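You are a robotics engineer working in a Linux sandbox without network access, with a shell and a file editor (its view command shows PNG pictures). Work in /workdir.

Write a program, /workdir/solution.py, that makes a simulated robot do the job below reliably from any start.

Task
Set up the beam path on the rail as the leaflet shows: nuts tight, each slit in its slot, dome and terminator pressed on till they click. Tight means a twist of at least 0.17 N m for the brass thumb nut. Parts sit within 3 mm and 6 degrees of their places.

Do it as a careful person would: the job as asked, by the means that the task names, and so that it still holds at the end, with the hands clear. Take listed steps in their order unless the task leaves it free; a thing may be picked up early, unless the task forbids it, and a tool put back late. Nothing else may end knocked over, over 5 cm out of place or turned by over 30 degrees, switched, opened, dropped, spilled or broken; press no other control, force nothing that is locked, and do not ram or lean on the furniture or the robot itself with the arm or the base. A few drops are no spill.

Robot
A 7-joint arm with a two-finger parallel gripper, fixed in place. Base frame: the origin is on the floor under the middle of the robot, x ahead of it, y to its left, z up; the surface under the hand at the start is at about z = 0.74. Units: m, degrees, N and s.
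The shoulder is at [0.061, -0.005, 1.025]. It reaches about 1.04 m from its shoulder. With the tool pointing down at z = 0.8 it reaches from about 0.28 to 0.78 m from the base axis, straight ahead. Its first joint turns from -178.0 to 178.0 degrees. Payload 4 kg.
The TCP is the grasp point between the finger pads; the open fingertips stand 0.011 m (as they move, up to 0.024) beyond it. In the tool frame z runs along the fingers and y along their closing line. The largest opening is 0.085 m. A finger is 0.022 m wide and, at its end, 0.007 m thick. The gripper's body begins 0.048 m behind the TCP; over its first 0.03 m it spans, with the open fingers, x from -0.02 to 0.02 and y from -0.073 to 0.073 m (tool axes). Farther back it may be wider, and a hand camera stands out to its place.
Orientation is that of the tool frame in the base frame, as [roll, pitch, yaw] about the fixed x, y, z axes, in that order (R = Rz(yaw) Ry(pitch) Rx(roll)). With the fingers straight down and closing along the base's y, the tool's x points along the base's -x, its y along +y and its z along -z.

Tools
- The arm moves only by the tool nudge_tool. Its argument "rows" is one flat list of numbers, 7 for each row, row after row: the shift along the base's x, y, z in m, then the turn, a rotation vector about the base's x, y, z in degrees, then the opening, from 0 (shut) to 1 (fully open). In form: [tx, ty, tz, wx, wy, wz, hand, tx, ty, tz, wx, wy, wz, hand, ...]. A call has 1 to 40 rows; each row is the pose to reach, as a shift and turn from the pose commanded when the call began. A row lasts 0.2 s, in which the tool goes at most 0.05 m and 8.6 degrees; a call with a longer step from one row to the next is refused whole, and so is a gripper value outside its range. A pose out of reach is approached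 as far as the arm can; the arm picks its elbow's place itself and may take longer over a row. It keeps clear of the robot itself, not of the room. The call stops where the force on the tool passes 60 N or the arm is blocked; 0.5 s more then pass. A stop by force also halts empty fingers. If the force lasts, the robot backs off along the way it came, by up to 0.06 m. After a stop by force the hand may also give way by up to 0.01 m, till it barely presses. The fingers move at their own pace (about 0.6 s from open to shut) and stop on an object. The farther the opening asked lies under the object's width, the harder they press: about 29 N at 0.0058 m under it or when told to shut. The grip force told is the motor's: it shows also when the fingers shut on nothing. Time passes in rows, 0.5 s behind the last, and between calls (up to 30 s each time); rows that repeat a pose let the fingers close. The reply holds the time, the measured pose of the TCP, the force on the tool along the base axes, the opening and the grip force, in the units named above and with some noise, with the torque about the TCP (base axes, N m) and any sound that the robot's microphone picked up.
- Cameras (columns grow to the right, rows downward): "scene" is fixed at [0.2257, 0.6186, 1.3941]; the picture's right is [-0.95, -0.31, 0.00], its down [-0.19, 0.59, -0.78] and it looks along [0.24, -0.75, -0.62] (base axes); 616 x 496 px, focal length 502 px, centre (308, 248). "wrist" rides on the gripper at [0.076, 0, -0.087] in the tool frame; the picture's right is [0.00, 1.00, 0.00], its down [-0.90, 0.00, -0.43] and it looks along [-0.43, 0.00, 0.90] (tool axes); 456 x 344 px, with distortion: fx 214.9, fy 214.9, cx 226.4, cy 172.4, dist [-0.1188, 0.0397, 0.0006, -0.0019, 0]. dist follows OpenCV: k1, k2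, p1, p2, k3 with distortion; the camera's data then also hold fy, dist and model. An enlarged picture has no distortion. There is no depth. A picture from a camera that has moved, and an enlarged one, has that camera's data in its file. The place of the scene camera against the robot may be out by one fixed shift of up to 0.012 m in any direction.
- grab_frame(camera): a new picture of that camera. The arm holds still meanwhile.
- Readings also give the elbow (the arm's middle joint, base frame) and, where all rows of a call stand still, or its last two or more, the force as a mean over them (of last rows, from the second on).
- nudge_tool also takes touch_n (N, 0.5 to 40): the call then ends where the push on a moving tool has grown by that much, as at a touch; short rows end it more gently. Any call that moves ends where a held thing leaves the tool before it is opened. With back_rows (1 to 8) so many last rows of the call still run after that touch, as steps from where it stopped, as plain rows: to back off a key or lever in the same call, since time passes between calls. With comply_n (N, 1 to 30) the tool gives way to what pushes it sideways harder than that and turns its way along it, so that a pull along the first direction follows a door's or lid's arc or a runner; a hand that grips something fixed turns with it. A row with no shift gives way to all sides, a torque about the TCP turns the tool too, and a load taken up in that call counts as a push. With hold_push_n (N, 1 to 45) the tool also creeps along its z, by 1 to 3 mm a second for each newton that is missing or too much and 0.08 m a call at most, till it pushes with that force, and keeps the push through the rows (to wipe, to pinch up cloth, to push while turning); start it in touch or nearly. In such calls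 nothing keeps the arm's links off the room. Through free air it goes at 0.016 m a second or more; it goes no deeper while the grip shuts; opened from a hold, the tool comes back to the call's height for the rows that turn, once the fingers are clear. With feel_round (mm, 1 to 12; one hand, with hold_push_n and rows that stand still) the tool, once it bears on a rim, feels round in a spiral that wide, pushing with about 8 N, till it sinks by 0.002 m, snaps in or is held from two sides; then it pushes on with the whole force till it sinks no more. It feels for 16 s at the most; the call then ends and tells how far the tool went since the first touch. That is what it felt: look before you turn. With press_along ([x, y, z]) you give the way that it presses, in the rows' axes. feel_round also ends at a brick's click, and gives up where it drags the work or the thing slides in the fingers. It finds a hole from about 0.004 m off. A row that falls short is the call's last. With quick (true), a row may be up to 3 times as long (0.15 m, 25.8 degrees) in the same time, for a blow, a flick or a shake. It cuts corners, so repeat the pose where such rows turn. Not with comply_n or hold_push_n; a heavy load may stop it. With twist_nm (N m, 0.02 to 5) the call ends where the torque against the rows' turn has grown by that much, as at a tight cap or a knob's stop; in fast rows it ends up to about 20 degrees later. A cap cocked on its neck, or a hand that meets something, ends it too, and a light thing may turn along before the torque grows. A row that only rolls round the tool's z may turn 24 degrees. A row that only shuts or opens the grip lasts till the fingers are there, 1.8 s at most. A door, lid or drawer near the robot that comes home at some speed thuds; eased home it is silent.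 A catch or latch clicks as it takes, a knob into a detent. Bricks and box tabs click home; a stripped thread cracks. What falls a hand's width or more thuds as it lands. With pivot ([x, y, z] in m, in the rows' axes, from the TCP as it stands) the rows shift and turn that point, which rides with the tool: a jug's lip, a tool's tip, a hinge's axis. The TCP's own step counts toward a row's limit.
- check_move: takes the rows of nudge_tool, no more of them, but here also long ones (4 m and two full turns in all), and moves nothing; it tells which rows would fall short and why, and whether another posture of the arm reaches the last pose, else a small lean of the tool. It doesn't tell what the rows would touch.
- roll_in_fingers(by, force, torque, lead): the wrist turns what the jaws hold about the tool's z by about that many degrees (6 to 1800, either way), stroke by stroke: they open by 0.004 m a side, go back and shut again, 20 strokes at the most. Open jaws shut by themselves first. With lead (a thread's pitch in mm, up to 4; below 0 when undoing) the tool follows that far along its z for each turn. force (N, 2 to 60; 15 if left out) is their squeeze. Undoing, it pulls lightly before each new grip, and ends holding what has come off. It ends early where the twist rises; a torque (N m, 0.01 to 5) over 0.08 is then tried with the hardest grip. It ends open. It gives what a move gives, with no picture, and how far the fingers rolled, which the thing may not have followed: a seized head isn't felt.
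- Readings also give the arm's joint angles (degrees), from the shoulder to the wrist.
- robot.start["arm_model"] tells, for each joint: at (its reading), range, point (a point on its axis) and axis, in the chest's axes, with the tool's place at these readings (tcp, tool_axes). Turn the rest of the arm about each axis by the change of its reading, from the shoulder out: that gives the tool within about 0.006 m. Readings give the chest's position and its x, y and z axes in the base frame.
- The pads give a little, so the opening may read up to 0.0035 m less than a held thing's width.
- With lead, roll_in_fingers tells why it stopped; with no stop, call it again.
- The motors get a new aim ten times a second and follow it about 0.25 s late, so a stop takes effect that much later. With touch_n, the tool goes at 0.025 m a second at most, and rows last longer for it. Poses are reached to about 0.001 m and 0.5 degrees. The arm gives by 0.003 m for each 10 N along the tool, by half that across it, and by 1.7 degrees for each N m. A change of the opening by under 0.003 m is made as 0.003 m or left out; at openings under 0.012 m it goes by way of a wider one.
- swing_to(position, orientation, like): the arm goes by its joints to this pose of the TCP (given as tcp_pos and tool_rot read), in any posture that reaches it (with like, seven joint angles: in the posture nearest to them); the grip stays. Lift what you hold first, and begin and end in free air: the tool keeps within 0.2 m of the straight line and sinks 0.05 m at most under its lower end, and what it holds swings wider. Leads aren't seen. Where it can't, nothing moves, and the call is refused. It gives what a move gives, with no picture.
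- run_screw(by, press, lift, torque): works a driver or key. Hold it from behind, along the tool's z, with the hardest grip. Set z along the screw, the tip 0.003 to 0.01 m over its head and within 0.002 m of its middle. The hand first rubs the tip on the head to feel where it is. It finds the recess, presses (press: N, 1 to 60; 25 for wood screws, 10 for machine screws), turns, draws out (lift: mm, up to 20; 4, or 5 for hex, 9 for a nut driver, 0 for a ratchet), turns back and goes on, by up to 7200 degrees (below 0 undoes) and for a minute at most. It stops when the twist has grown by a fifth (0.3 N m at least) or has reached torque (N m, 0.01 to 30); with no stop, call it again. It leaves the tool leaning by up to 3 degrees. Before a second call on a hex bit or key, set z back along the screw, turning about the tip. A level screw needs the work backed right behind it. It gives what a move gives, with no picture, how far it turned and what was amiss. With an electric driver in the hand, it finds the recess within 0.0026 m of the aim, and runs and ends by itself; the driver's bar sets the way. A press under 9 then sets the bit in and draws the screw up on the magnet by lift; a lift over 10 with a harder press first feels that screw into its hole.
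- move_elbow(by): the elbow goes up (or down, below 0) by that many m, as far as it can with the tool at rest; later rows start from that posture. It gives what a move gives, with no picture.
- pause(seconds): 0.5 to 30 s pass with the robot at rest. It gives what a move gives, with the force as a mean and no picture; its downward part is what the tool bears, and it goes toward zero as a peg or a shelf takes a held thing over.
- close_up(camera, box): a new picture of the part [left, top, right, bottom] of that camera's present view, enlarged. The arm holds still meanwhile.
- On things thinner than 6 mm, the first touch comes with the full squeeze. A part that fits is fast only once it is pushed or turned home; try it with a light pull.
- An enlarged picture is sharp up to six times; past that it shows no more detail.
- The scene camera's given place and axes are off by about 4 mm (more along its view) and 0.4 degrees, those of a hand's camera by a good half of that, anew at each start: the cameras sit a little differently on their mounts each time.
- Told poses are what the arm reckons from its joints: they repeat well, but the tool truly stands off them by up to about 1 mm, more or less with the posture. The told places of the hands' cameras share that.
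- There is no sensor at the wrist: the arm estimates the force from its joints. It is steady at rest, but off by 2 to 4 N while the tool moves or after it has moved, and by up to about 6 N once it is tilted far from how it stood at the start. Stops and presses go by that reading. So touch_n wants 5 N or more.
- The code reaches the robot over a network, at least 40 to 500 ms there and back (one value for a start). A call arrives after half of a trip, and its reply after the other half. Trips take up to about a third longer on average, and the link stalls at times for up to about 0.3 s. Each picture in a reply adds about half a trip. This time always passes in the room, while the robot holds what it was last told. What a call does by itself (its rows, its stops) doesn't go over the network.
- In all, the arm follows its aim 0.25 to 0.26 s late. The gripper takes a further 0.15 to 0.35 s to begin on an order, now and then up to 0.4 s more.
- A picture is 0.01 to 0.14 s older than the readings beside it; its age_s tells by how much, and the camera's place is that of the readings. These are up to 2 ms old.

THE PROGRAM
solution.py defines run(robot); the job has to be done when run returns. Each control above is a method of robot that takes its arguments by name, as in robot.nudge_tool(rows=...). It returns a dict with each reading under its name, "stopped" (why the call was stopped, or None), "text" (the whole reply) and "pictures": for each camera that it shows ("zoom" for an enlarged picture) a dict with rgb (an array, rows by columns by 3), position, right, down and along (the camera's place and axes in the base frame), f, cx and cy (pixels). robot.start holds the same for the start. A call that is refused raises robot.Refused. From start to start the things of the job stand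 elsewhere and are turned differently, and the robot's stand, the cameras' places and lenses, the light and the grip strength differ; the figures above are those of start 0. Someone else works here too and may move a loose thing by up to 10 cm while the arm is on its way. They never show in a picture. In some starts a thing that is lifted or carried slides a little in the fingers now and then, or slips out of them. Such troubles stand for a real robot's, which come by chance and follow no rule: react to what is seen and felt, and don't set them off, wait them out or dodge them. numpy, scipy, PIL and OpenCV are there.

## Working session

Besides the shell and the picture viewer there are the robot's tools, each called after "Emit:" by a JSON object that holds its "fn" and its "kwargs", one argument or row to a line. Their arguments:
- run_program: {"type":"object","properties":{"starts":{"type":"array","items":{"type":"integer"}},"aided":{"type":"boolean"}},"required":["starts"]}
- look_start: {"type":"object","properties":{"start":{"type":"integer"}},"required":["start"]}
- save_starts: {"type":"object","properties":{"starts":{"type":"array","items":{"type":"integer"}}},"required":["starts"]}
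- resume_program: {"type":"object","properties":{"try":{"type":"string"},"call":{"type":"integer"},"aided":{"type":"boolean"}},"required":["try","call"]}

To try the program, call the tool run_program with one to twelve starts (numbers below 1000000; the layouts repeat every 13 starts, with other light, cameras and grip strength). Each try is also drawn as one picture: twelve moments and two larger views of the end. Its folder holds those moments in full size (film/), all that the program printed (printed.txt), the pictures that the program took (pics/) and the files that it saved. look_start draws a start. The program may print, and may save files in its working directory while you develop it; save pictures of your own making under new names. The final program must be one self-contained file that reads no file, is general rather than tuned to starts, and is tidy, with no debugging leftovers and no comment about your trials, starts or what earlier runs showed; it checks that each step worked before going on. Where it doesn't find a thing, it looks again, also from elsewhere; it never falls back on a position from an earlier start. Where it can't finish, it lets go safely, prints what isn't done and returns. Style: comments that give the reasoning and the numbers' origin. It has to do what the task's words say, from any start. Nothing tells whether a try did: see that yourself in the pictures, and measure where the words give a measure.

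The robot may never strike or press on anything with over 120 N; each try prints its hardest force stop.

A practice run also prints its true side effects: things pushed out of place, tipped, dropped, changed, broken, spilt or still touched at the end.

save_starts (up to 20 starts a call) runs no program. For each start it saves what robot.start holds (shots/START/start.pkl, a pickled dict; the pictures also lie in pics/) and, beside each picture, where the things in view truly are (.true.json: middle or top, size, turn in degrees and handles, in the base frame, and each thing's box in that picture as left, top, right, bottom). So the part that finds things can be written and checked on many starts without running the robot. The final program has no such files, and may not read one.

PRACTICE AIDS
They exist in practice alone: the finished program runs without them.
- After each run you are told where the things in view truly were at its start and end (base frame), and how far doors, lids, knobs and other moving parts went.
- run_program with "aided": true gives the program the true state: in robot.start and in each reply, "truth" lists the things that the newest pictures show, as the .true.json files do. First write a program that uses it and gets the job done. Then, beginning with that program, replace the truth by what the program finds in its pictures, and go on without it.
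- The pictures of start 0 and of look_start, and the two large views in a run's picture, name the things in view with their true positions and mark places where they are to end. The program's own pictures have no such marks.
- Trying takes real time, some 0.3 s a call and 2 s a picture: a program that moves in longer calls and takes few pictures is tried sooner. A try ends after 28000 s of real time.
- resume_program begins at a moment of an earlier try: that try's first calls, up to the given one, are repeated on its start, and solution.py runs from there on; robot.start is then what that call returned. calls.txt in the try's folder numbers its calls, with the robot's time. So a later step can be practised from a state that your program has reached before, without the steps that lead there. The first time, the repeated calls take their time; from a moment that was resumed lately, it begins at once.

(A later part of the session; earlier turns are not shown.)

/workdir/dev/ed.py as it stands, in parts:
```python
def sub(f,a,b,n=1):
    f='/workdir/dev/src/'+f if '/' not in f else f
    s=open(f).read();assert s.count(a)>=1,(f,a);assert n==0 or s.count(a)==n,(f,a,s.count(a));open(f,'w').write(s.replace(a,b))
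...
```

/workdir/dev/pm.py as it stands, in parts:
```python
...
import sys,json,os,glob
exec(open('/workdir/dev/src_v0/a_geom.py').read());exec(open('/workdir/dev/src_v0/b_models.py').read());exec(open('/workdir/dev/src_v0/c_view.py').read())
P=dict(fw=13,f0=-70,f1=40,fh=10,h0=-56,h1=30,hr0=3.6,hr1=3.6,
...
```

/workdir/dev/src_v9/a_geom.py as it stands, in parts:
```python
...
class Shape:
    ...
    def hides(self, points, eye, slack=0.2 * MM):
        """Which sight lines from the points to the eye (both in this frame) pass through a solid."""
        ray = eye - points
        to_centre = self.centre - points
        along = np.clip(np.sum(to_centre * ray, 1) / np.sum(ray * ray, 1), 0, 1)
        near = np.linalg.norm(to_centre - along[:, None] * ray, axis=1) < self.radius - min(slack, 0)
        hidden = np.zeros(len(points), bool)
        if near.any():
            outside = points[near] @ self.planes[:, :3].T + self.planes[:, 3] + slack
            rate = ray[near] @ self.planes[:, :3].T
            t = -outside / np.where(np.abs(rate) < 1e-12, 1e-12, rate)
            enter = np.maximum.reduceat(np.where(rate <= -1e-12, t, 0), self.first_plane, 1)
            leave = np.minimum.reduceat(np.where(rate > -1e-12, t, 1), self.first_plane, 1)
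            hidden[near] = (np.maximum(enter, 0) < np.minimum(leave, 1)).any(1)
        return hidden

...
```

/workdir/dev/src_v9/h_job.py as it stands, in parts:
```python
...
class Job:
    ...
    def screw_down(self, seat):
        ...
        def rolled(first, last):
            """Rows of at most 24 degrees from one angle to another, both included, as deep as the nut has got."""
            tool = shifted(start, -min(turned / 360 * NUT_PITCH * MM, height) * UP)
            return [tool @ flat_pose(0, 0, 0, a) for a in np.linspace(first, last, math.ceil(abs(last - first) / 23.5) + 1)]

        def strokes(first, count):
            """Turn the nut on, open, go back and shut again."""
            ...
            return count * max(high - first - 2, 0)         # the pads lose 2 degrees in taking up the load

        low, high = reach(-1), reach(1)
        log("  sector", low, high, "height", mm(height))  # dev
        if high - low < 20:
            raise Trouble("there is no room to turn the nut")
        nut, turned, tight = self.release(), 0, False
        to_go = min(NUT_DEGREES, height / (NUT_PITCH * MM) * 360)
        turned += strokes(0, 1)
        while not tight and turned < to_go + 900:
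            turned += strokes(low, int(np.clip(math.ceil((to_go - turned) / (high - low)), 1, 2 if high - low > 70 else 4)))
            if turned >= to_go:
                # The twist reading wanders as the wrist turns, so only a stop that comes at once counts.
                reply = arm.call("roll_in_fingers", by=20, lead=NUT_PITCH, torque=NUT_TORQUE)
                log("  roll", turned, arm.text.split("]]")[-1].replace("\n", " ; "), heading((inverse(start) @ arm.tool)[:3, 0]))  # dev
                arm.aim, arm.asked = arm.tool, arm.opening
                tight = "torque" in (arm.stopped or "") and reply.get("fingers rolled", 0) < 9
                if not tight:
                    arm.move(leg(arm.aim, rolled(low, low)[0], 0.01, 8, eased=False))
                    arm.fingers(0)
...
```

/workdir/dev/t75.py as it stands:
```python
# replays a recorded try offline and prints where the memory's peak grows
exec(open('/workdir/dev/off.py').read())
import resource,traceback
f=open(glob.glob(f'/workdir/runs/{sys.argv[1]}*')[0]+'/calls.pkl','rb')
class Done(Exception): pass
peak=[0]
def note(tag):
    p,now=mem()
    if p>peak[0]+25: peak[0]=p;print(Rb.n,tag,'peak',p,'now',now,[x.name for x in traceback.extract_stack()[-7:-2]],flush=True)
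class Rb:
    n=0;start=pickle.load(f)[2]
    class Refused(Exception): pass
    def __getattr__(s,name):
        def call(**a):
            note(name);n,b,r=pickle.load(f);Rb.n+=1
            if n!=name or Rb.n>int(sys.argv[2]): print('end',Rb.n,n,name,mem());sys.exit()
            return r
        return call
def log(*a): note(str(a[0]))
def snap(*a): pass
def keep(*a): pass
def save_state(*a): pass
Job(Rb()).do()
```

```bash
cd /workdir && cat dev/src/c_view.py
```

```text
# ------------------------------------------------------------------ pictures and edge fitting

def camera_pose(picture):
    return pose(picture["position"], np.c_[picture["right"], picture["down"], picture["along"]])


class Mount:
    """How a camera truly sits against its told pose (in its own frame), and how it sees the table."""

    def __init__(self, metres, degrees):
        self.error, self.table_colour = np.eye(4), np.full(3, 165.0)
        self.spread = np.r_[[metres] * 3, [np.radians(degrees)] * 3]


class View:
    """One picture as a pinhole image, with the things that ride in front of the lens.

    Pictures from one station share one shift: the error of the arm's told pose there.
    """

    def __init__(self, picture, mount, hand=(), shift=None):
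        self.mount, self.hand, self.shift = mount, list(hand), np.zeros(3) if shift is None else shift
        self.told = camera_pose(picture)
        # The told centre counts from the picture's corner; OpenCV counts from the first pixel's middle.
        self.f, self.c = float(picture["f"]), np.array([picture["cx"], picture["cy"]]) - 0.5
        self.rgb = np.ascontiguousarray(picture["rgb"])
        self.size = np.array(self.rgb.shape[1::-1])
        self.dist = picture.get("dist")
        if self.dist is not None:
            K = np.array([[self.f, 0, self.c[0]], [0, picture.get("fy", self.f), self.c[1]], [0, 0, 1]])
            self.rgb = cv2.undistort(self.rgb, K, np.asarray(self.dist, float))
        self._colours, self._edge_maps = {}, {}

    @property
    def T(self):
        return shifted(self.told @ self.mount.error, self.shift)

    @property
    def eye(self):
        return self.T[:3, 3]

    def project(self, points):
        T = self.T
        q = (np.asarray(points) - T[:3, 3]) @ T[:3, :3]
        return q[..., :2] / np.maximum(q[..., 2:], 1e-3) * self.f + self.c

    def rays(self, pixels):
        xy = (np.asarray(pixels, float) - self.c) / self.f
        return unit(np.concatenate([xy, np.ones(xy.shape[:-1] + (1,))], -1)) @ self.T[:3, :3].T

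    def on_level(self, pixels, z):
        rays = self.rays(pixels)
        return self.eye + rays * (z - self.eye[2]) / np.minimum(rays[..., 2:], -1e-3)

    def inside(self, pixels, border=2):
        return np.all((pixels >= border) & (pixels <= self.size - 1 - border), -1)

    def cells(self, pixels):
        """Rows and columns for looking pixel positions up in a map."""
        cells = np.clip(pixels + 0.5, 0, self.size - 1).astype(int)
        return cells[..., 1], cells[..., 0]

    def pixel_size(self, point):
        return abs((point - self.eye) @ self.T[:3, 2]) / self.f

    def may_show(self, thing):
        middle, corner = self.rays([self.size / 2, (0, 0)])
        to_thing = thing.centre - self.eye
        half_width = np.degrees(np.arcsin(min(1.0, thing.shape.radius / np.linalg.norm(to_thing))))
        return half_width >= 90 or angle_between(middle, to_thing) < half_width + 1.2 * angle_between(middle, corner)

    def shows(self, point, border=0.0):
        point = np.asarray(point)
        return bool(self.inside(self.project(point), border / self.pixel_size(point))
                    and not hidden_by(self.hand, point[None], self.eye)[0])

    def gradient(self):
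        smooth = cv2.GaussianBlur(self.rgb.astype(np.float32), (0, 0), 0.8)
        return [cv2.Sobel(smooth, cv2.CV_32F, *d, scale=0.125) for d in ((1, 0), (0, 1))]

    def edge_strength(self, pixels, normals):
        """Colour change across a line at these pixels, less the change along it (levels a pixel)."""
        gx, gy = (sample(g, pixels) for g in self.gradient)
        nx, ny = normals[..., :1], normals[..., 1:]
        across, along = gx * nx + gy * ny, gy * nx - gx * ny
        return np.sqrt(np.maximum(np.mean(across * across - along * along, -1), 0))

    def edge_maps(self, blur):
        """For each of the WAYS that an edge may run: how much better than by chance (in percent) one is found
        at each pixel, give or take some pixels of blur. In print and other clutter, chance is high."""
        blur = 2 ** int(np.clip(round(math.log2(blur)), 0, 4))
        if blur not in self._edge_maps:
            strength, shares, normals = edge_ways(*self.gradient)
            pixels = np.float32(np.indices(self.size).T)
            crest = (strength > sample(strength, pixels + normals)) & (strength >= sample(strength, pixels - normals))
            maps = []
            for share in shares:
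                near = np.minimum(cv2.GaussianBlur(crest * saturate(strength) * share, (0, 0), blur) * 2.5 * blur, 1)
                maps.append(np.int8(100 * (near - cv2.blur(near, (10 * blur + 1,) * 2))))
            self._edge_maps[blur] = np.array(maps)
        return self._edge_maps[blur]

    def clear(self):
        """Mask of the pixels that the hand leaves free."""
        mask = np.ones(self.rgb.shape[:2], np.uint8)
        for corners in (apply(thing.T, corners) for thing in self.hand for _, corners in thing.shape.solids):
            if ((corners - self.eye) @ self.T[:3, 2]).min() > 0.005:
                cv2.fillConvexPoly(mask, cv2.convexHull(np.round(self.project(corners)).astype(np.int32)), 0)
        return cv2.erode(mask, np.ones((5, 5), np.uint8)) > 0

    def colour(self, name):
        return self.colour_map(name) / np.float32(255)

    def colour_map(self, name):
        """How well each pixel fits a named colour, 0 to 255; "clear" is whatever the hand leaves free."""
        if name not in self._colours:
            rgb = cv2.GaussianBlur(self.rgb.astype(np.float32), (0, 0), 0.9)
            # Balancing on the table (a faintly green grey) takes out the light's and camera's cast.
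            fits = 1 if name == "clear" else colour_fit(name, rgb * np.float32([0.60, 0.62, 0.61] / self.mount.table_colour), rgb > 249)
            self._colours[name] = np.uint8(255 * fits * self.clear)
        return self._colours[name]


WAYS = 8                                    # directions that edges are sorted into


def edge_ways(gx, gy):
    """From a picture's colour gradients: the strength of its edges, their shares in the WAYS, and their normals."""
    even, mixed = np.mean(gy * gy - gx * gx, -1), -2 * np.mean(gx * gy, -1)
    square = np.hypot(even, mixed) + 1e-6
    shares = [np.maximum((even * math.cos(a) + mixed * math.sin(a)) / square, 0) ** 2 for a in np.arange(WAYS) * 2 * np.pi / WAYS]
    along = np.arctan2(mixed, even) / 2
    return np.sqrt(square), shares, np.stack([-np.sin(along), np.cos(along)], -1)


def way_of(tangents):
    return np.round(heading(tangents) / 180 * WAYS).astype(int) % WAYS


# Hue (degrees) and saturation ranges, read off balanced pictures of the parts. The dome is "amber".
HUES = {"pink": (331, 356, 0.19, 0.46), "red": (354, 371, 0.42, 0.95), "orange": (14, 25, 0.48, 1), "amber": (24.5, 35, 0.5, 1),
        "brass": (35, 44.5, 0.42, 0.84), "yellow": (42.3, 49, 0.6, 1), "green": (108, 148, 0.3, 0.9), "teal": (165, 200, 0.3, 1),
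        "blue": (212, 234, 0.42, 0.9), "purple": (252, 282, 0.25, 0.75), "cream": (36, 62, 0.085, 0.26),
        "navy": (197, 229, 0.11, 0.33), "white": (20, 66, 0.03, 0.1)}


def within(values, low, high, soft):
    return np.clip(np.minimum(values - low, high - values) / soft + 0.5, 0, 1)


def colour_fit(name, rgb, clipped):
    """0 to 1 for each balanced pixel, on a scale where the table's value is 0.62."""
    if name in HUES:
        # A clipped channel may be any brighter, so it gets what this colour would have beside the next channel.
        low, high, pale, strong = HUES[name]
        typical = cv2.cvtColor(np.float32([[[(low + high) / 2 % 360, (pale + strong) / 2, 1]]]), cv2.COLOR_HSV2RGB)[0, 0]
        glaring = clipped.any(-1)
        light, unknown = rgb[glaring] / typical, clipped[glaring]
        light = np.where(unknown.all(1), light.max(1), light[np.arange(len(light)), np.argmax(typical * ~unknown, 1)])
        rgb[glaring] = np.maximum(rgb[glaring], light[:, None] * typical * unknown)
    hue, saturation, value = np.moveaxis(cv2.cvtColor(rgb, cv2.COLOR_RGB2HSV), -1, 0)
    if name == "dark":
        return within(value, -1, 0.27, 0.12) * within(saturation * value, -1, 0.06, 0.04)
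    if name == "slate":                     # the rail: lighter than black where it mirrors the ceiling, and less brown than the floor
        return within(value, 0.12, 0.42, 0.1) * within(saturation * value, -1, 0.028, 0.02)
    if name == "grey":
        return within(saturation * value, -1, 0.15, 0.06)
    if name == "white":                     # ivory: too pale for its hue to be read, but warmer than the table
        red, green, blue = np.moveaxis(cv2.GaussianBlur(rgb, (0, 0), 1.2) + 1e-3, -1, 0)
        return within(red / green, 0.988, 1.07, 0.016) * within(blue / green, 0.91, 0.995, 0.025) * within(value, 0.42, 9, 0.45)
    if name == "bright":                    # bare metal, which may mirror anything pale
        return within(saturation * value, -1, 0.15, 0.06) * within(value, 0.36, 9, 0.2)
    if name == "table":
        return within(saturation, -1, 0.1, 0.03) * within(value, 0.48, 0.74, 0.06)
    if name == "bore":
        return within(value, -1, 0.36, 0.2)
    fits = within(wrapped(hue - (low + high) / 2), (low - high) / 2, (high - low) / 2, 2.5)
    return fits * within(saturation, pale, strong + 0.05 * (strong == 1), min(pale / 2, 0.1)) * within(value, 0.1, 1.4, 0.08)


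def sample(image, pixels):
    """Bilinear samples of an image at pixel positions of any array shape."""
    flat = np.asarray(pixels, np.float32).reshape(-1, 2)
    rows = -(-len(flat) // 256)
    padded = np.zeros((max(rows, 1) * 256, 2), np.float32)
    padded[:len(flat)] = flat
    values = cv2.remap(image, padded.reshape(-1, 256, 2), None, cv2.INTER_LINEAR, borderMode=cv2.BORDER_REPLICATE)
    return values.reshape((-1,) + image.shape[2:])[:len(flat)].reshape(np.shape(pixels)[:-1] + image.shape[2:])


def saturate(strength):
    """0 to 1: an edge of 3 levels a pixel stands clear of the cameras' grain (about 1)."""
    return strength ** 2 / (strength ** 2 + 9.0)


class Trace:
    """The edges of a thing that one view shows, and where the picture has them."""

    def __init__(self, thing, view, others=(), most=500):
        self.thing, self.view, shape = thing, view, thing.shape
        self.index = np.zeros(0, int)
        if not view.may_show(thing):
            return
        index, _ = shape.visible_edges(thing.local(view.eye))
        points = apply(thing.T, shape.points[index])
        seen = view.inside(view.project(points), 4)
        index, points = index[seen], points[seen]
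        stride = max(1, len(index) // most)
        index, points = index[::stride], points[::stride]
        hidden = hidden_by(others, points, view.eye, 0.4 * MM) | hidden_by(view.hand, points, view.eye)
        self.index = index[~hidden]
        self.stride = stride

    def place(self):
        shape, T = self.thing.shape, self.thing.T
        self.points = apply(T, shape.points[self.index])
        self.pixels = self.view.project(self.points)
        step = self.view.project(self.points + 1e-4 * shape.tangents[self.index] @ T[:3, :3].T) - self.pixels
        self.scale = self.view.pixel_size(self.points.mean(0))
        self.normals, self.ways = unit(step[:, ::-1] * [1, -1]), way_of(step)
        # An edge counts by the length (mm) that it has in the picture, so one seen end-on hardly counts.
        self.length = shape.length[self.index] * self.stride * np.linalg.norm(step, axis=1) * self.scale / 1e-4

    def measure(self, reach):
        """Offsets (pixels) to the likeliest edge within reach (m) of each sample, and their weights."""
        self.place()
        reach = max(reach / self.scale, 1.3)
        steps = np.arange(-math.ceil(2 * reach) - 1, math.ceil(2 * reach) + 2.0)
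        line = self.pixels[:, None] + steps[:, None] * self.normals[:, None]
        g = self.view.edge_strength(line, self.normals[:, None]) * self.view.inside(line, 1)
        left, mid, right = g[:, :-2], g[:, 1:-1], g[:, 2:]
        peak = (mid > left) & (mid >= right)
        offset = steps[1:-1] + np.clip(0.5 * (left - right) / np.minimum(left - 2 * mid + right, -1e-6), -0.5, 0.5)
        nearness = np.exp(-0.5 * (offset / reach) ** 2)
        best = np.argmax(peak * saturate(mid) * (mid + 1) ** 0.3 * nearness, 1)
        rows = np.arange(len(best))
        self.offset = offset[rows, best]
        self.found = (peak * saturate(mid) * nearness)[rows, best]
        self.reach = reach


def traces_of(thing, views, others=(), most=500):
    others = [o for o in others if o is not thing]
    return [t for t in (Trace(thing, view, others, most) for view in views) if len(t.index) >= 6]


def edge_support(thing, views, others=(), reach=0.35 * MM, way=None):
    """The share of the thing's expected edges that do show, and their length in mm.
    If a way is given, edges count only as far as they would show a shift along it."""
    found = total = 0.0
    for trace in traces_of(thing, views, others):
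        trace.measure(reach)
        length = trace.length
        if way is not None:
            length = length * np.sum(trace.normals * unit(trace.view.project(trace.points + MM * way) - trace.pixels), 1) ** 2
        found, total = found + trace.found @ length, total + length.sum()
    return found / max(total, 1e-9), total


class Tether:
    """Holds a thing to its present pose in a fit, by standard deviations (mm, degrees) along and
    about the axes of a frame; unless given, these are the base's axes through the thing's middle."""

    def __init__(self, thing, shift, degrees, frame=None):
        self.thing, self.prior = thing, thing.T.copy()
        T = inverse(pose(thing.centre) if frame is None else frame) @ thing.T
        R = T[:3, :3]
        moves = np.block([[R, np.cross(T[:3, 3], R.T).T], [np.zeros((3, 3)), R]])
        moves /= np.r_[np.broadcast_to(shift, 3) * MM, np.radians(np.broadcast_to(degrees, 3))][:, None]
        self.stiffness, self.scatter = moves.T @ moves, np.linalg.inv(moves)


def fit(tethers, views, reaches, others=(), mounts=(), most=500):
    """Move tethered things (and camera mounts) till their edges lie on the pictures' edges.

    Robust Gauss-Newton, two steps for each search reach (mm). The arm's told pose errs by some
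    tenths of a millimetre with the posture, so while a mount is fitted, every station that
    pictures were taken from may shift by that much as well.
    """
    things = [tether.thing for tether in tethers]
    stations = list({id(view.shift): view.shift for view in views}.values()) if mounts else []
    first_mount, first_station = 6 * len(things), 6 * (len(things) + len(mounts))
    size = first_station + 3 * len(stations)
    stiffness = linalg.block_diag(*[t.stiffness for t in tethers], *[np.diag(m.spread ** -2.0) for m in mounts],
                                  *[np.eye(3) / (0.4 * MM) ** 2] * len(stations))
    for reach in reaches:
        traces = [(k, trace) for k, thing in enumerate(things)
                  for trace in traces_of(thing, views, list(others) + list(things), most)]
        for _ in range(2):
            away = [to_twist(inverse(t.prior) @ t.thing.T) for t in tethers]
            away = np.concatenate(away + [to_twist(m.error) for m in mounts] + stations)
            H, b = stiffness.copy(), -stiffness @ away
            for k, trace in traces:
                trace.measure(reach * MM)
                view, T = trace.view, trace.view.T
                q = (trace.points - T[:3, 3]) @ T[:3, :3]
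                n = trace.normals
                in_camera = np.c_[n, -np.sum(n * q[:, :2], 1) / q[:, 2]] * (view.f / q[:, 2:])
                in_base = in_camera @ T[:3, :3].T
                in_thing = in_base @ things[k].T[:3, :3]
                J = np.zeros((len(q), size))
                J[:, 6 * k:6 * k + 6] = np.c_[in_thing, np.cross(things[k].shape.points[trace.index], in_thing)]
                if view.mount in mounts:
                    i = first_mount + 6 * list(mounts).index(view.mount)
                    J[:, i:i + 6] = -np.c_[in_camera, np.cross(q, in_camera)]
                    i = first_station + 3 * [id(s) for s in stations].index(id(view.shift))
                    J[:, i:i + 3] = -in_base
                # Errors along an edge go together: 4 mm count as one reading, a picture as 15 at most.
                weight = trace.found * trace.length / 4.0
                weight = weight / (1 + weight.sum() / 15.0) / (0.6 * trace.reach) ** 2
                H += J.T @ (J * weight[:, None])
                b += J.T @ (weight * trace.offset)
            step = np.linalg.solve(H, b)
            for k, thing in enumerate(things):
                thing.T = thing.T @ from_twist(step[6 * k:6 * k + 6])
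            for k, mount in enumerate(mounts):
                mount.error = mount.error @ from_twist(step[first_mount + 6 * k:first_mount + 6 * k + 6])
            for k, shift in enumerate(stations):
                shift += step[first_station + 3 * k:first_station + 3 * k + 3]


def climb(merit, poses, scatter, stages):
    """Improve each pose by a random walk. A stage is the size of its steps, and the blur (mm) that they are judged with."""
    rng, rows = np.random.default_rng(0), np.arange(len(poses))
    for size, blur in stages:
        steps = size * rng.normal(size=(len(poses), 24, 6)) @ scatter.T
        steps[:, 0] = 0
        tried = poses[:, None] @ from_twist(steps.reshape(-1, 6)).reshape(len(poses), -1, 4, 4)
        scores = merit(tried.reshape(-1, 4, 4), blur).reshape(len(poses), -1)
        poses, scores = tried[rows, scores.argmax(1)], scores.max(1)
    return poses, scores


def refit(tether, views, others=(), most=500, blur=1.2):
    """Move a thing to where most of its edges show, within some three times its tether's give.

    fit() follows the nearest edges, and these parts have many parallel ones a millimetre or two apart.
    So many poses are compared first, with a small handicap for straying, and fit() only does the last bit.
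    """
    thing, traces = tether.thing, traces_of(tether.thing, views, others, 250)
    for trace in traces:
        trace.place()

    def merit(poses, blur):
        found = sum(t.view.edge_maps(blur * MM / t.scale)[(t.ways, *t.view.cells(t.view.project(
            apply_each(poses, thing.shape.points[t.index]))))] @ t.length for t in traces) / sum(t.length.sum() for t in traces)
        away = to_twist(inverse(tether.prior) @ poses)
        return found - 2.5 * np.log1p(np.sum(away @ tether.stiffness * away, 1) / 2)

    if traces:
        poses = tether.prior @ from_twist(np.random.default_rng(0).normal(size=(800, 6)) * np.linspace(0, 2, 800)[:, None] @ tether.scatter.T)
        poses = poses[np.r_[0, np.argsort(-merit(poses, blur))[:7]]]
        stages = [(0.5, blur), (0.35, blur)] + [(size, max(blur / 2, 0.5)) for size in (0.35, 0.25, 0.2)] + [(0.15, 0.4), (0.1, 0.4)]
        poses, scores = climb(merit, poses, tether.scatter, stages)
        thing.T = poses[scores.argmax()]
        fit([tether], views, (0.7, 0.45), others, most=most)
```

```bash
cd /workdir && export OMP_NUM_THREADS=1 OPENBLAS_NUM_THREADS=1 && python3 - <<'E'
exec(open('dev/ed.py').read())
sub('a_geom.py','''        near = np.linalg.norm(to_centre - along[:, None] * ray, axis=1) < self.radius - min(slack, 0)
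        hidden = np.zeros(len(points), bool)
        if near.any():
            outside''','''        passing = np.flatnonzero(np.linalg.norm(to_centre - along[:, None] * ray, axis=1) < self.radius - min(slack, 0))
        hidden = np.zeros(len(points), bool)
        for near in (passing[k:k + 1000] for k in range(0, len(passing), 1000)):       # in batches, to spare memory
            outside''')
E
timeout 570 python3 dev/t75.py 026_start34 700 | tail -4
python3 - <<'E'
exec(open('/workdir/dev/ed.py').read())
sub('h_job.py','''            """Rows of at most 24 degrees from one angle to another, both included, as deep as the nut has got."""
''','''            """Rows from one angle to another, both included, as deep as the nut has got. More than 12 degrees a row
            would outrun the last joint, and the arm would then swing its elbow and stray from the stud."""
''')
sub('h_job.py','math.ceil(abs(last - first) / 23.5) + 1)]','math.ceil(abs(last - first) / 12) + 1)]')
sub('h_job.py','''        turned += strokes(0, 1)
        while not tight and turned < to_go + 900:
            turned += strokes(low, int(np.clip(math.ceil((to_go - turned) / (high - low)), 1, 2 if high - low > 70 else 4)))
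''','''        per_call = 20 // (len(rolled(low, high)) + 1)       # a call takes 40 rows
        turned += strokes(0, 1)
        while not tight and turned < to_go + 900:
            turned += strokes(low, int(np.clip(math.ceil((to_go - turned) / (high - low)), 1, per_call)))
''')
E
cat dev/src/b_models.py
```

```text
78     leaning peak 711 now 711 ['do', 'survey', 'take_stock', 'by_outline', 'find_by_outline']
78     leaning peak 780 now 712 ['do', 'survey', 'take_stock', 'by_outline', 'find_by_outline']
Trying again: the orange part slipped out of the fingers.
Trying again: the fingers met something on their way to the orange part.

# ------------------------------------------------------------------ the hand

def fingertip(opening):
    """How far (mm) the tips stand beyond the TCP: they swing on 57.5 mm links, 11 mm when open."""
    return 11.0 + math.sqrt(57.5 ** 2 - (opening / 2 - 5.5) ** 2) - 44.0


@functools.cache
def hand_shape(opening, in_sight=False):
    """The gripper, its camera and the wrist in the tool frame, at an opening in whole mm; or only what the camera sees of them."""
    h, tip = opening / 2, fingertip(opening)
    links = [  # half width, outline (y, z): pad, its backing, knuckle, inner link, outer link
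        (11.0, [(h, tip), (h + 7, tip), (h + 7, tip - 38), (h, tip - 38)]),
        (9.0, [(h + 7, tip - 9), (h + 14, tip - 12), (h + 14, tip - 40), (h + 7, tip - 40)]),
        (13.5, [(h + 1, tip - 37), (h + 14, tip - 34), (h + 31, tip - 45), (h + 30, tip - 56), (h + 2, tip - 49)]),
        (19.5, [(h + 2, tip - 42), (h + 9, tip - 38), (h + 14, tip - 46), (19, -80), (8, -76)]),
        (19.5, [(h + 19, tip - 50), (h + 27, tip - 45), (h + 32, tip - 51), (60 + h / 4, -86), (56, -96), (28, -88)])]
    solids = [[(x, side * y, z) for x in (-half, half) for y, z in outline]
              for side in (1, -1) for half, outline in links]
    solids.append(turned([(36, -62), (44, -80), (44, -140)], sides=12) * [0.88, 1, 1])     # the body
    if not in_sight:                        # the camera, its plug, its bracket and the wrist
        solids += [block(62, 96, -15, 15, -125, -91), block(-58, -36, -22, 22, -135, -83),
                   block(30, 75, -47, 47, -185, -146), turned([(41, -140), (48, -350)], sides=12)]
    return Shape([("dark", corners) for corners in solids], spacing=12)


def hand_at(tool, opening, in_sight=False):
    return Thing("hand", hand_shape(int(round(opening)), in_sight), tool)


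# ------------------------------------------------------------------ the job's parts
# All sizes are in mm, measured by fitting these models to close pictures from several sides.
# On the rail and its carriers x runs from the tube to the detector, and y from the studs to the pins.

TABLE = 0.740
STUD_Y, PIN_Y, FOOT = -58.4, 31.1, 8.0
STATIONS = {"silver": -103.1, "stage": -5.8, "teal": 91.6, "detector": 181.6}
SLOTS = (-33.6, -8.5, 15.0, 38.7)           # of the silver holder; the teal one is its mirror image
SOCKET_Y, LAMP_X, RAIL_HEIGHT = 48.1, -192.8, 19.5
WINDOWS = {"orange": 14.0, "red": 0.6, "yellow": 8.0, "blue": 1.0, "green": 6.0, "white": 12.0, "purple": 10.0}


def slit_shape(colour):
    """A steel plate with a dark window, under a coloured cap. The orange cassettes are thicker."""
    plate, cap = (7.95, 8.0) if colour == "orange" else (2.0, 4.5)
    half = WINDOWS[colour] / 2
    window = [[(side * plate, y, 16 + z) for y, z in ((-10, -half), (10, -half), (10, half), (-10, half))] for side in (1, -1)]
    return Shape([(colour, block(-cap, cap, -15, 15, 32.1, 46, 1.3)), ("grey", block(-plate, plate, -14.8, 14.8, 0.2, 32.1))],
                 patches=[("dark" if half > 1 else "grey", w, (side, 0, 0)) for w, side in zip(window, (1, -1))])


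def carrier_shape(colour, solids, lines, hollows, foot_end=40.0):
    holes = [(circle(3.7, FOOT, 0, y, 12), UP, 0.0) for y in (STUD_Y, PIN_Y)]
    return Shape([(colour, block(-13, 13, -70, foot_end, 0, FOOT))] + solids, holes + lines, 3.0, hollows=hollows)


def holder_shape(colour, mirror):
    lines, hollows = [], []
    for k, x in enumerate(np.multiply(SLOTS, mirror)):
        half = 3.7 if k else 9.8
        lines += mouth(oblong(x, 0, half, 16.9, 48), oblong(x, 0, half - 1.2, 15.7, 46.8))
        hollows.append(block(x - half, x + half, -16.9, 16.9, FOOT, 52))
    return carrier_shape(colour, [(colour, block(-48, 48, -22, 22, FOOT, 48))], lines, hollows)


def stage_shape():
    solids = [("bright", turned([(23.7, 19.5), (23.7, 29)], sides=32)), ("bright", turned([(9, FOOT), (9, 19.5)], sides=8)),
              ("bright", block(-8.8, 8.8, SOCKET_Y - 8.8, SOCKET_Y + 8.8, FOOT, 27))]
    lines = (mouth(circle(20.1, 29, sides=32), circle(18.6, 27.5, sides=32))
             + mouth(oblong(0, SOCKET_Y, 6.9, 6.9, 27), oblong(0, SOCKET_Y, 5.9, 5.9, 26)))
    hollows = [turned([(20.1, 22), (20.1, 33)]), block(-6.9, 6.9, SOCKET_Y - 6.9, SOCKET_Y + 6.9, FOOT, 31)]
    return carrier_shape("bright", solids, lines, hollows, foot_end=57.5)


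def detector_shape():
    solids = [("grey", block(-20.5, 20, -23, 23, FOOT, 62, 3)), ("grey", block(20, 25.8, -20, 20, 16, 58)),
              ("grey", turned([(7.9, 62), (7.9, 70)]))]
    return carrier_shape("bright", solids, mouth(circle(5.4, 70), circle(4.4, 69)), [turned([(5.4, 60), (5.4, 74)])])


def rail_shape():
    """Its origin lies in the top face, under the beam."""
    solids = [("slate", block(-217.5, 217.5, -80, 44.5, -16, 0)), ("cream", block(-216.2, -169.8, -30, 30, -4, 70, 5)),
              ("brass", turned([(11, 0), (11, 3), (7, 8)], sides=12)[:, ::-1] + [-170, 0, 35]),
              ("dark", turned([(8.4, 70), (8.4, 76.5), (7, 78)], LAMP_X, 0, 16)),
              ("grey", turned([(4, 78), (4, 83), (1.5, 86)], LAMP_X, 0, 12))]
    for x in STATIONS.values():
        solids += [("grey", turned([(2.7, 0), (2.7, 16), (2, 16.6)], x, STUD_Y, 12)),
                   ("grey", turned([(2.9, 0), (2.9, 7.7), (1.5, 10.2)], x, PIN_Y, 12))]
    return Shape(solids, spacing=4.0)


def tray_shape():
    """The cream tray: two racks, four pegs for the nuts and a ring for the terminator."""
    solids = [("cream", block(-109.8, 109.8, -99.4, 99.4, 0, 8)), ("grey", turned([(8, 8), (8, 15.8)], -30.3, -55.2, 16))]
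    solids += [("grey", turned([(2.3, 8), (2.3, 16.7)], -76.2, y, 10)) for y in (-74.3, -24.6, 25.1, 74.8)]
    lines, hollows = [(circle(4.8, 15.8, -30.3, -55.2, 12), UP, 0.0)], [turned([(4.8, 8), (4.8, 20)], -30.3, -55.2, 12)]
    for x in (26.6, 82.6):
        solids.append(("grey", block(x - 20.9, x + 20.9, -76, 76, 8, 24.5)))
        for y, half in ((59.7, 2.6), (19.9, 8.7), (-19.9, 2.6), (-59.7, 2.6)):
            lines.append((oblong(x, y, 15.7, half, 24.5), UP, 0.0))
            hollows.append(block(x - 15.7, x + 15.7, y - half, y + half, 10, 28))
    return Shape(solids, lines, 3.0, hollows=hollows)


def leaflet_shape():
    """The sheet leans back by 29 degrees. Its drawings of the rail tell it from other pale things."""
    R = turn((0, 1, 0), 29.2)
    drawings = [("dark", [(-74, 26), (-197, 26), (-197, 61), (-74, 61)])]
    for colour, y, z in (("dark", 197, 211), ("grey", 62, 208), ("grey", -74, 211), ("grey", 197, 28), ("dark", 62, 39)):
        drawings.append((colour, [(y, z), (y - 116, z - 19), (y - 124, z + 4), (y - 18, z + 22)]))
    return Shape([("bright", block(0, 2, -210.6, 210.6, 0, 303.5) @ R.T)], spacing=8,
                 patches=[(colour, np.c_[np.zeros(4), corners] @ R.T, -R[:, 0]) for colour, corners in drawings])


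SHAPES = {colour: slit_shape(colour) for colour in WINDOWS}
SHAPES.update(
    silver=holder_shape("bright", 1), teal=holder_shape("teal", -1), stage=stage_shape(), detector=detector_shape(),
    rail=rail_shape(), tray=tray_shape(),
    screen=Shape([("dark", block(-5, 5, -5, 5, 0, 50, 0.8)), ("brass", block(-1.4, 1.4, -62, -5, 33, 49))], spacing=2.0),
    nut=Shape([("brass", turned([(12.4, 5.1), (12.4, 15)], sides=32)), ("brass", turned([(7.3, 0), (7.3, 5.1)]))],
              patches=[("bore", circle(4.2, 15, sides=12), UP), ("bore", circle(4.2, 0, sides=12), -UP)],
              hollows=[turned([(3.5, -3), (3.5, 18)], sides=12)], round_about_z=True),
    powder=Shape([("grey", turned([(17.5, 0), (17.5, 14)], sides=36))], patches=[("pink", circle(11.6, 14), UP)],
                 round_about_z=True),
    dome=Shape([("amber", turned([(12.4, 0), (12.4, 15.3), (11, 20.9), (6.3, 23.6), (0.5, 24.4)], sides=32))],
               [(circle(9, 0), -UP, 0.0)], hollows=[turned([(9, -3), (9, 20)])], round_about_z=True),
    terminator=Shape([("dark", turned([(7, 6.7), (7.6, 7.3), (7.6, 24), (5.8, 25.8)])),
                      ("brass", turned([(3.2, 0), (3.9, 0.7), (3.9, 6.7)], sides=16))], spacing=1.2, round_about_z=True))

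# Things to keep clear of. The cart stands in the bench's notch and the basket at its far end; both
# are drawn in the frame of the cream tray, which is fixed to the bench.
SHAPES.update(
    leaflet=leaflet_shape(),
    mat=Shape([("navy", block(-148.8, 148.8, -90.3, 90.3, 0, 8)), ("grey", block(49, 65, -20, -4, 8, 24))], spacing=6,
              patches=[("bright", oblong(-141, 0, 6, 50, 8), UP)], hollows=[block(50, 64, -19, -5, 8, 28)]),
    easel=Shape([("white", [(x, y, z) for y in (-222, 222) for x, z in ((-5, 0), (143, 280), (175, 280), (260, 0))])], spacing=8),
    cart=Shape([("grey", turned([(14, -30), (14, 160)], 150, -91, 12)), ("grey", block(150, 600, -560, -91, -30, 125))], spacing=8),
    basket=Shape([("white", block(257, 553, 587, 819, 0, 95))], spacing=8))
```

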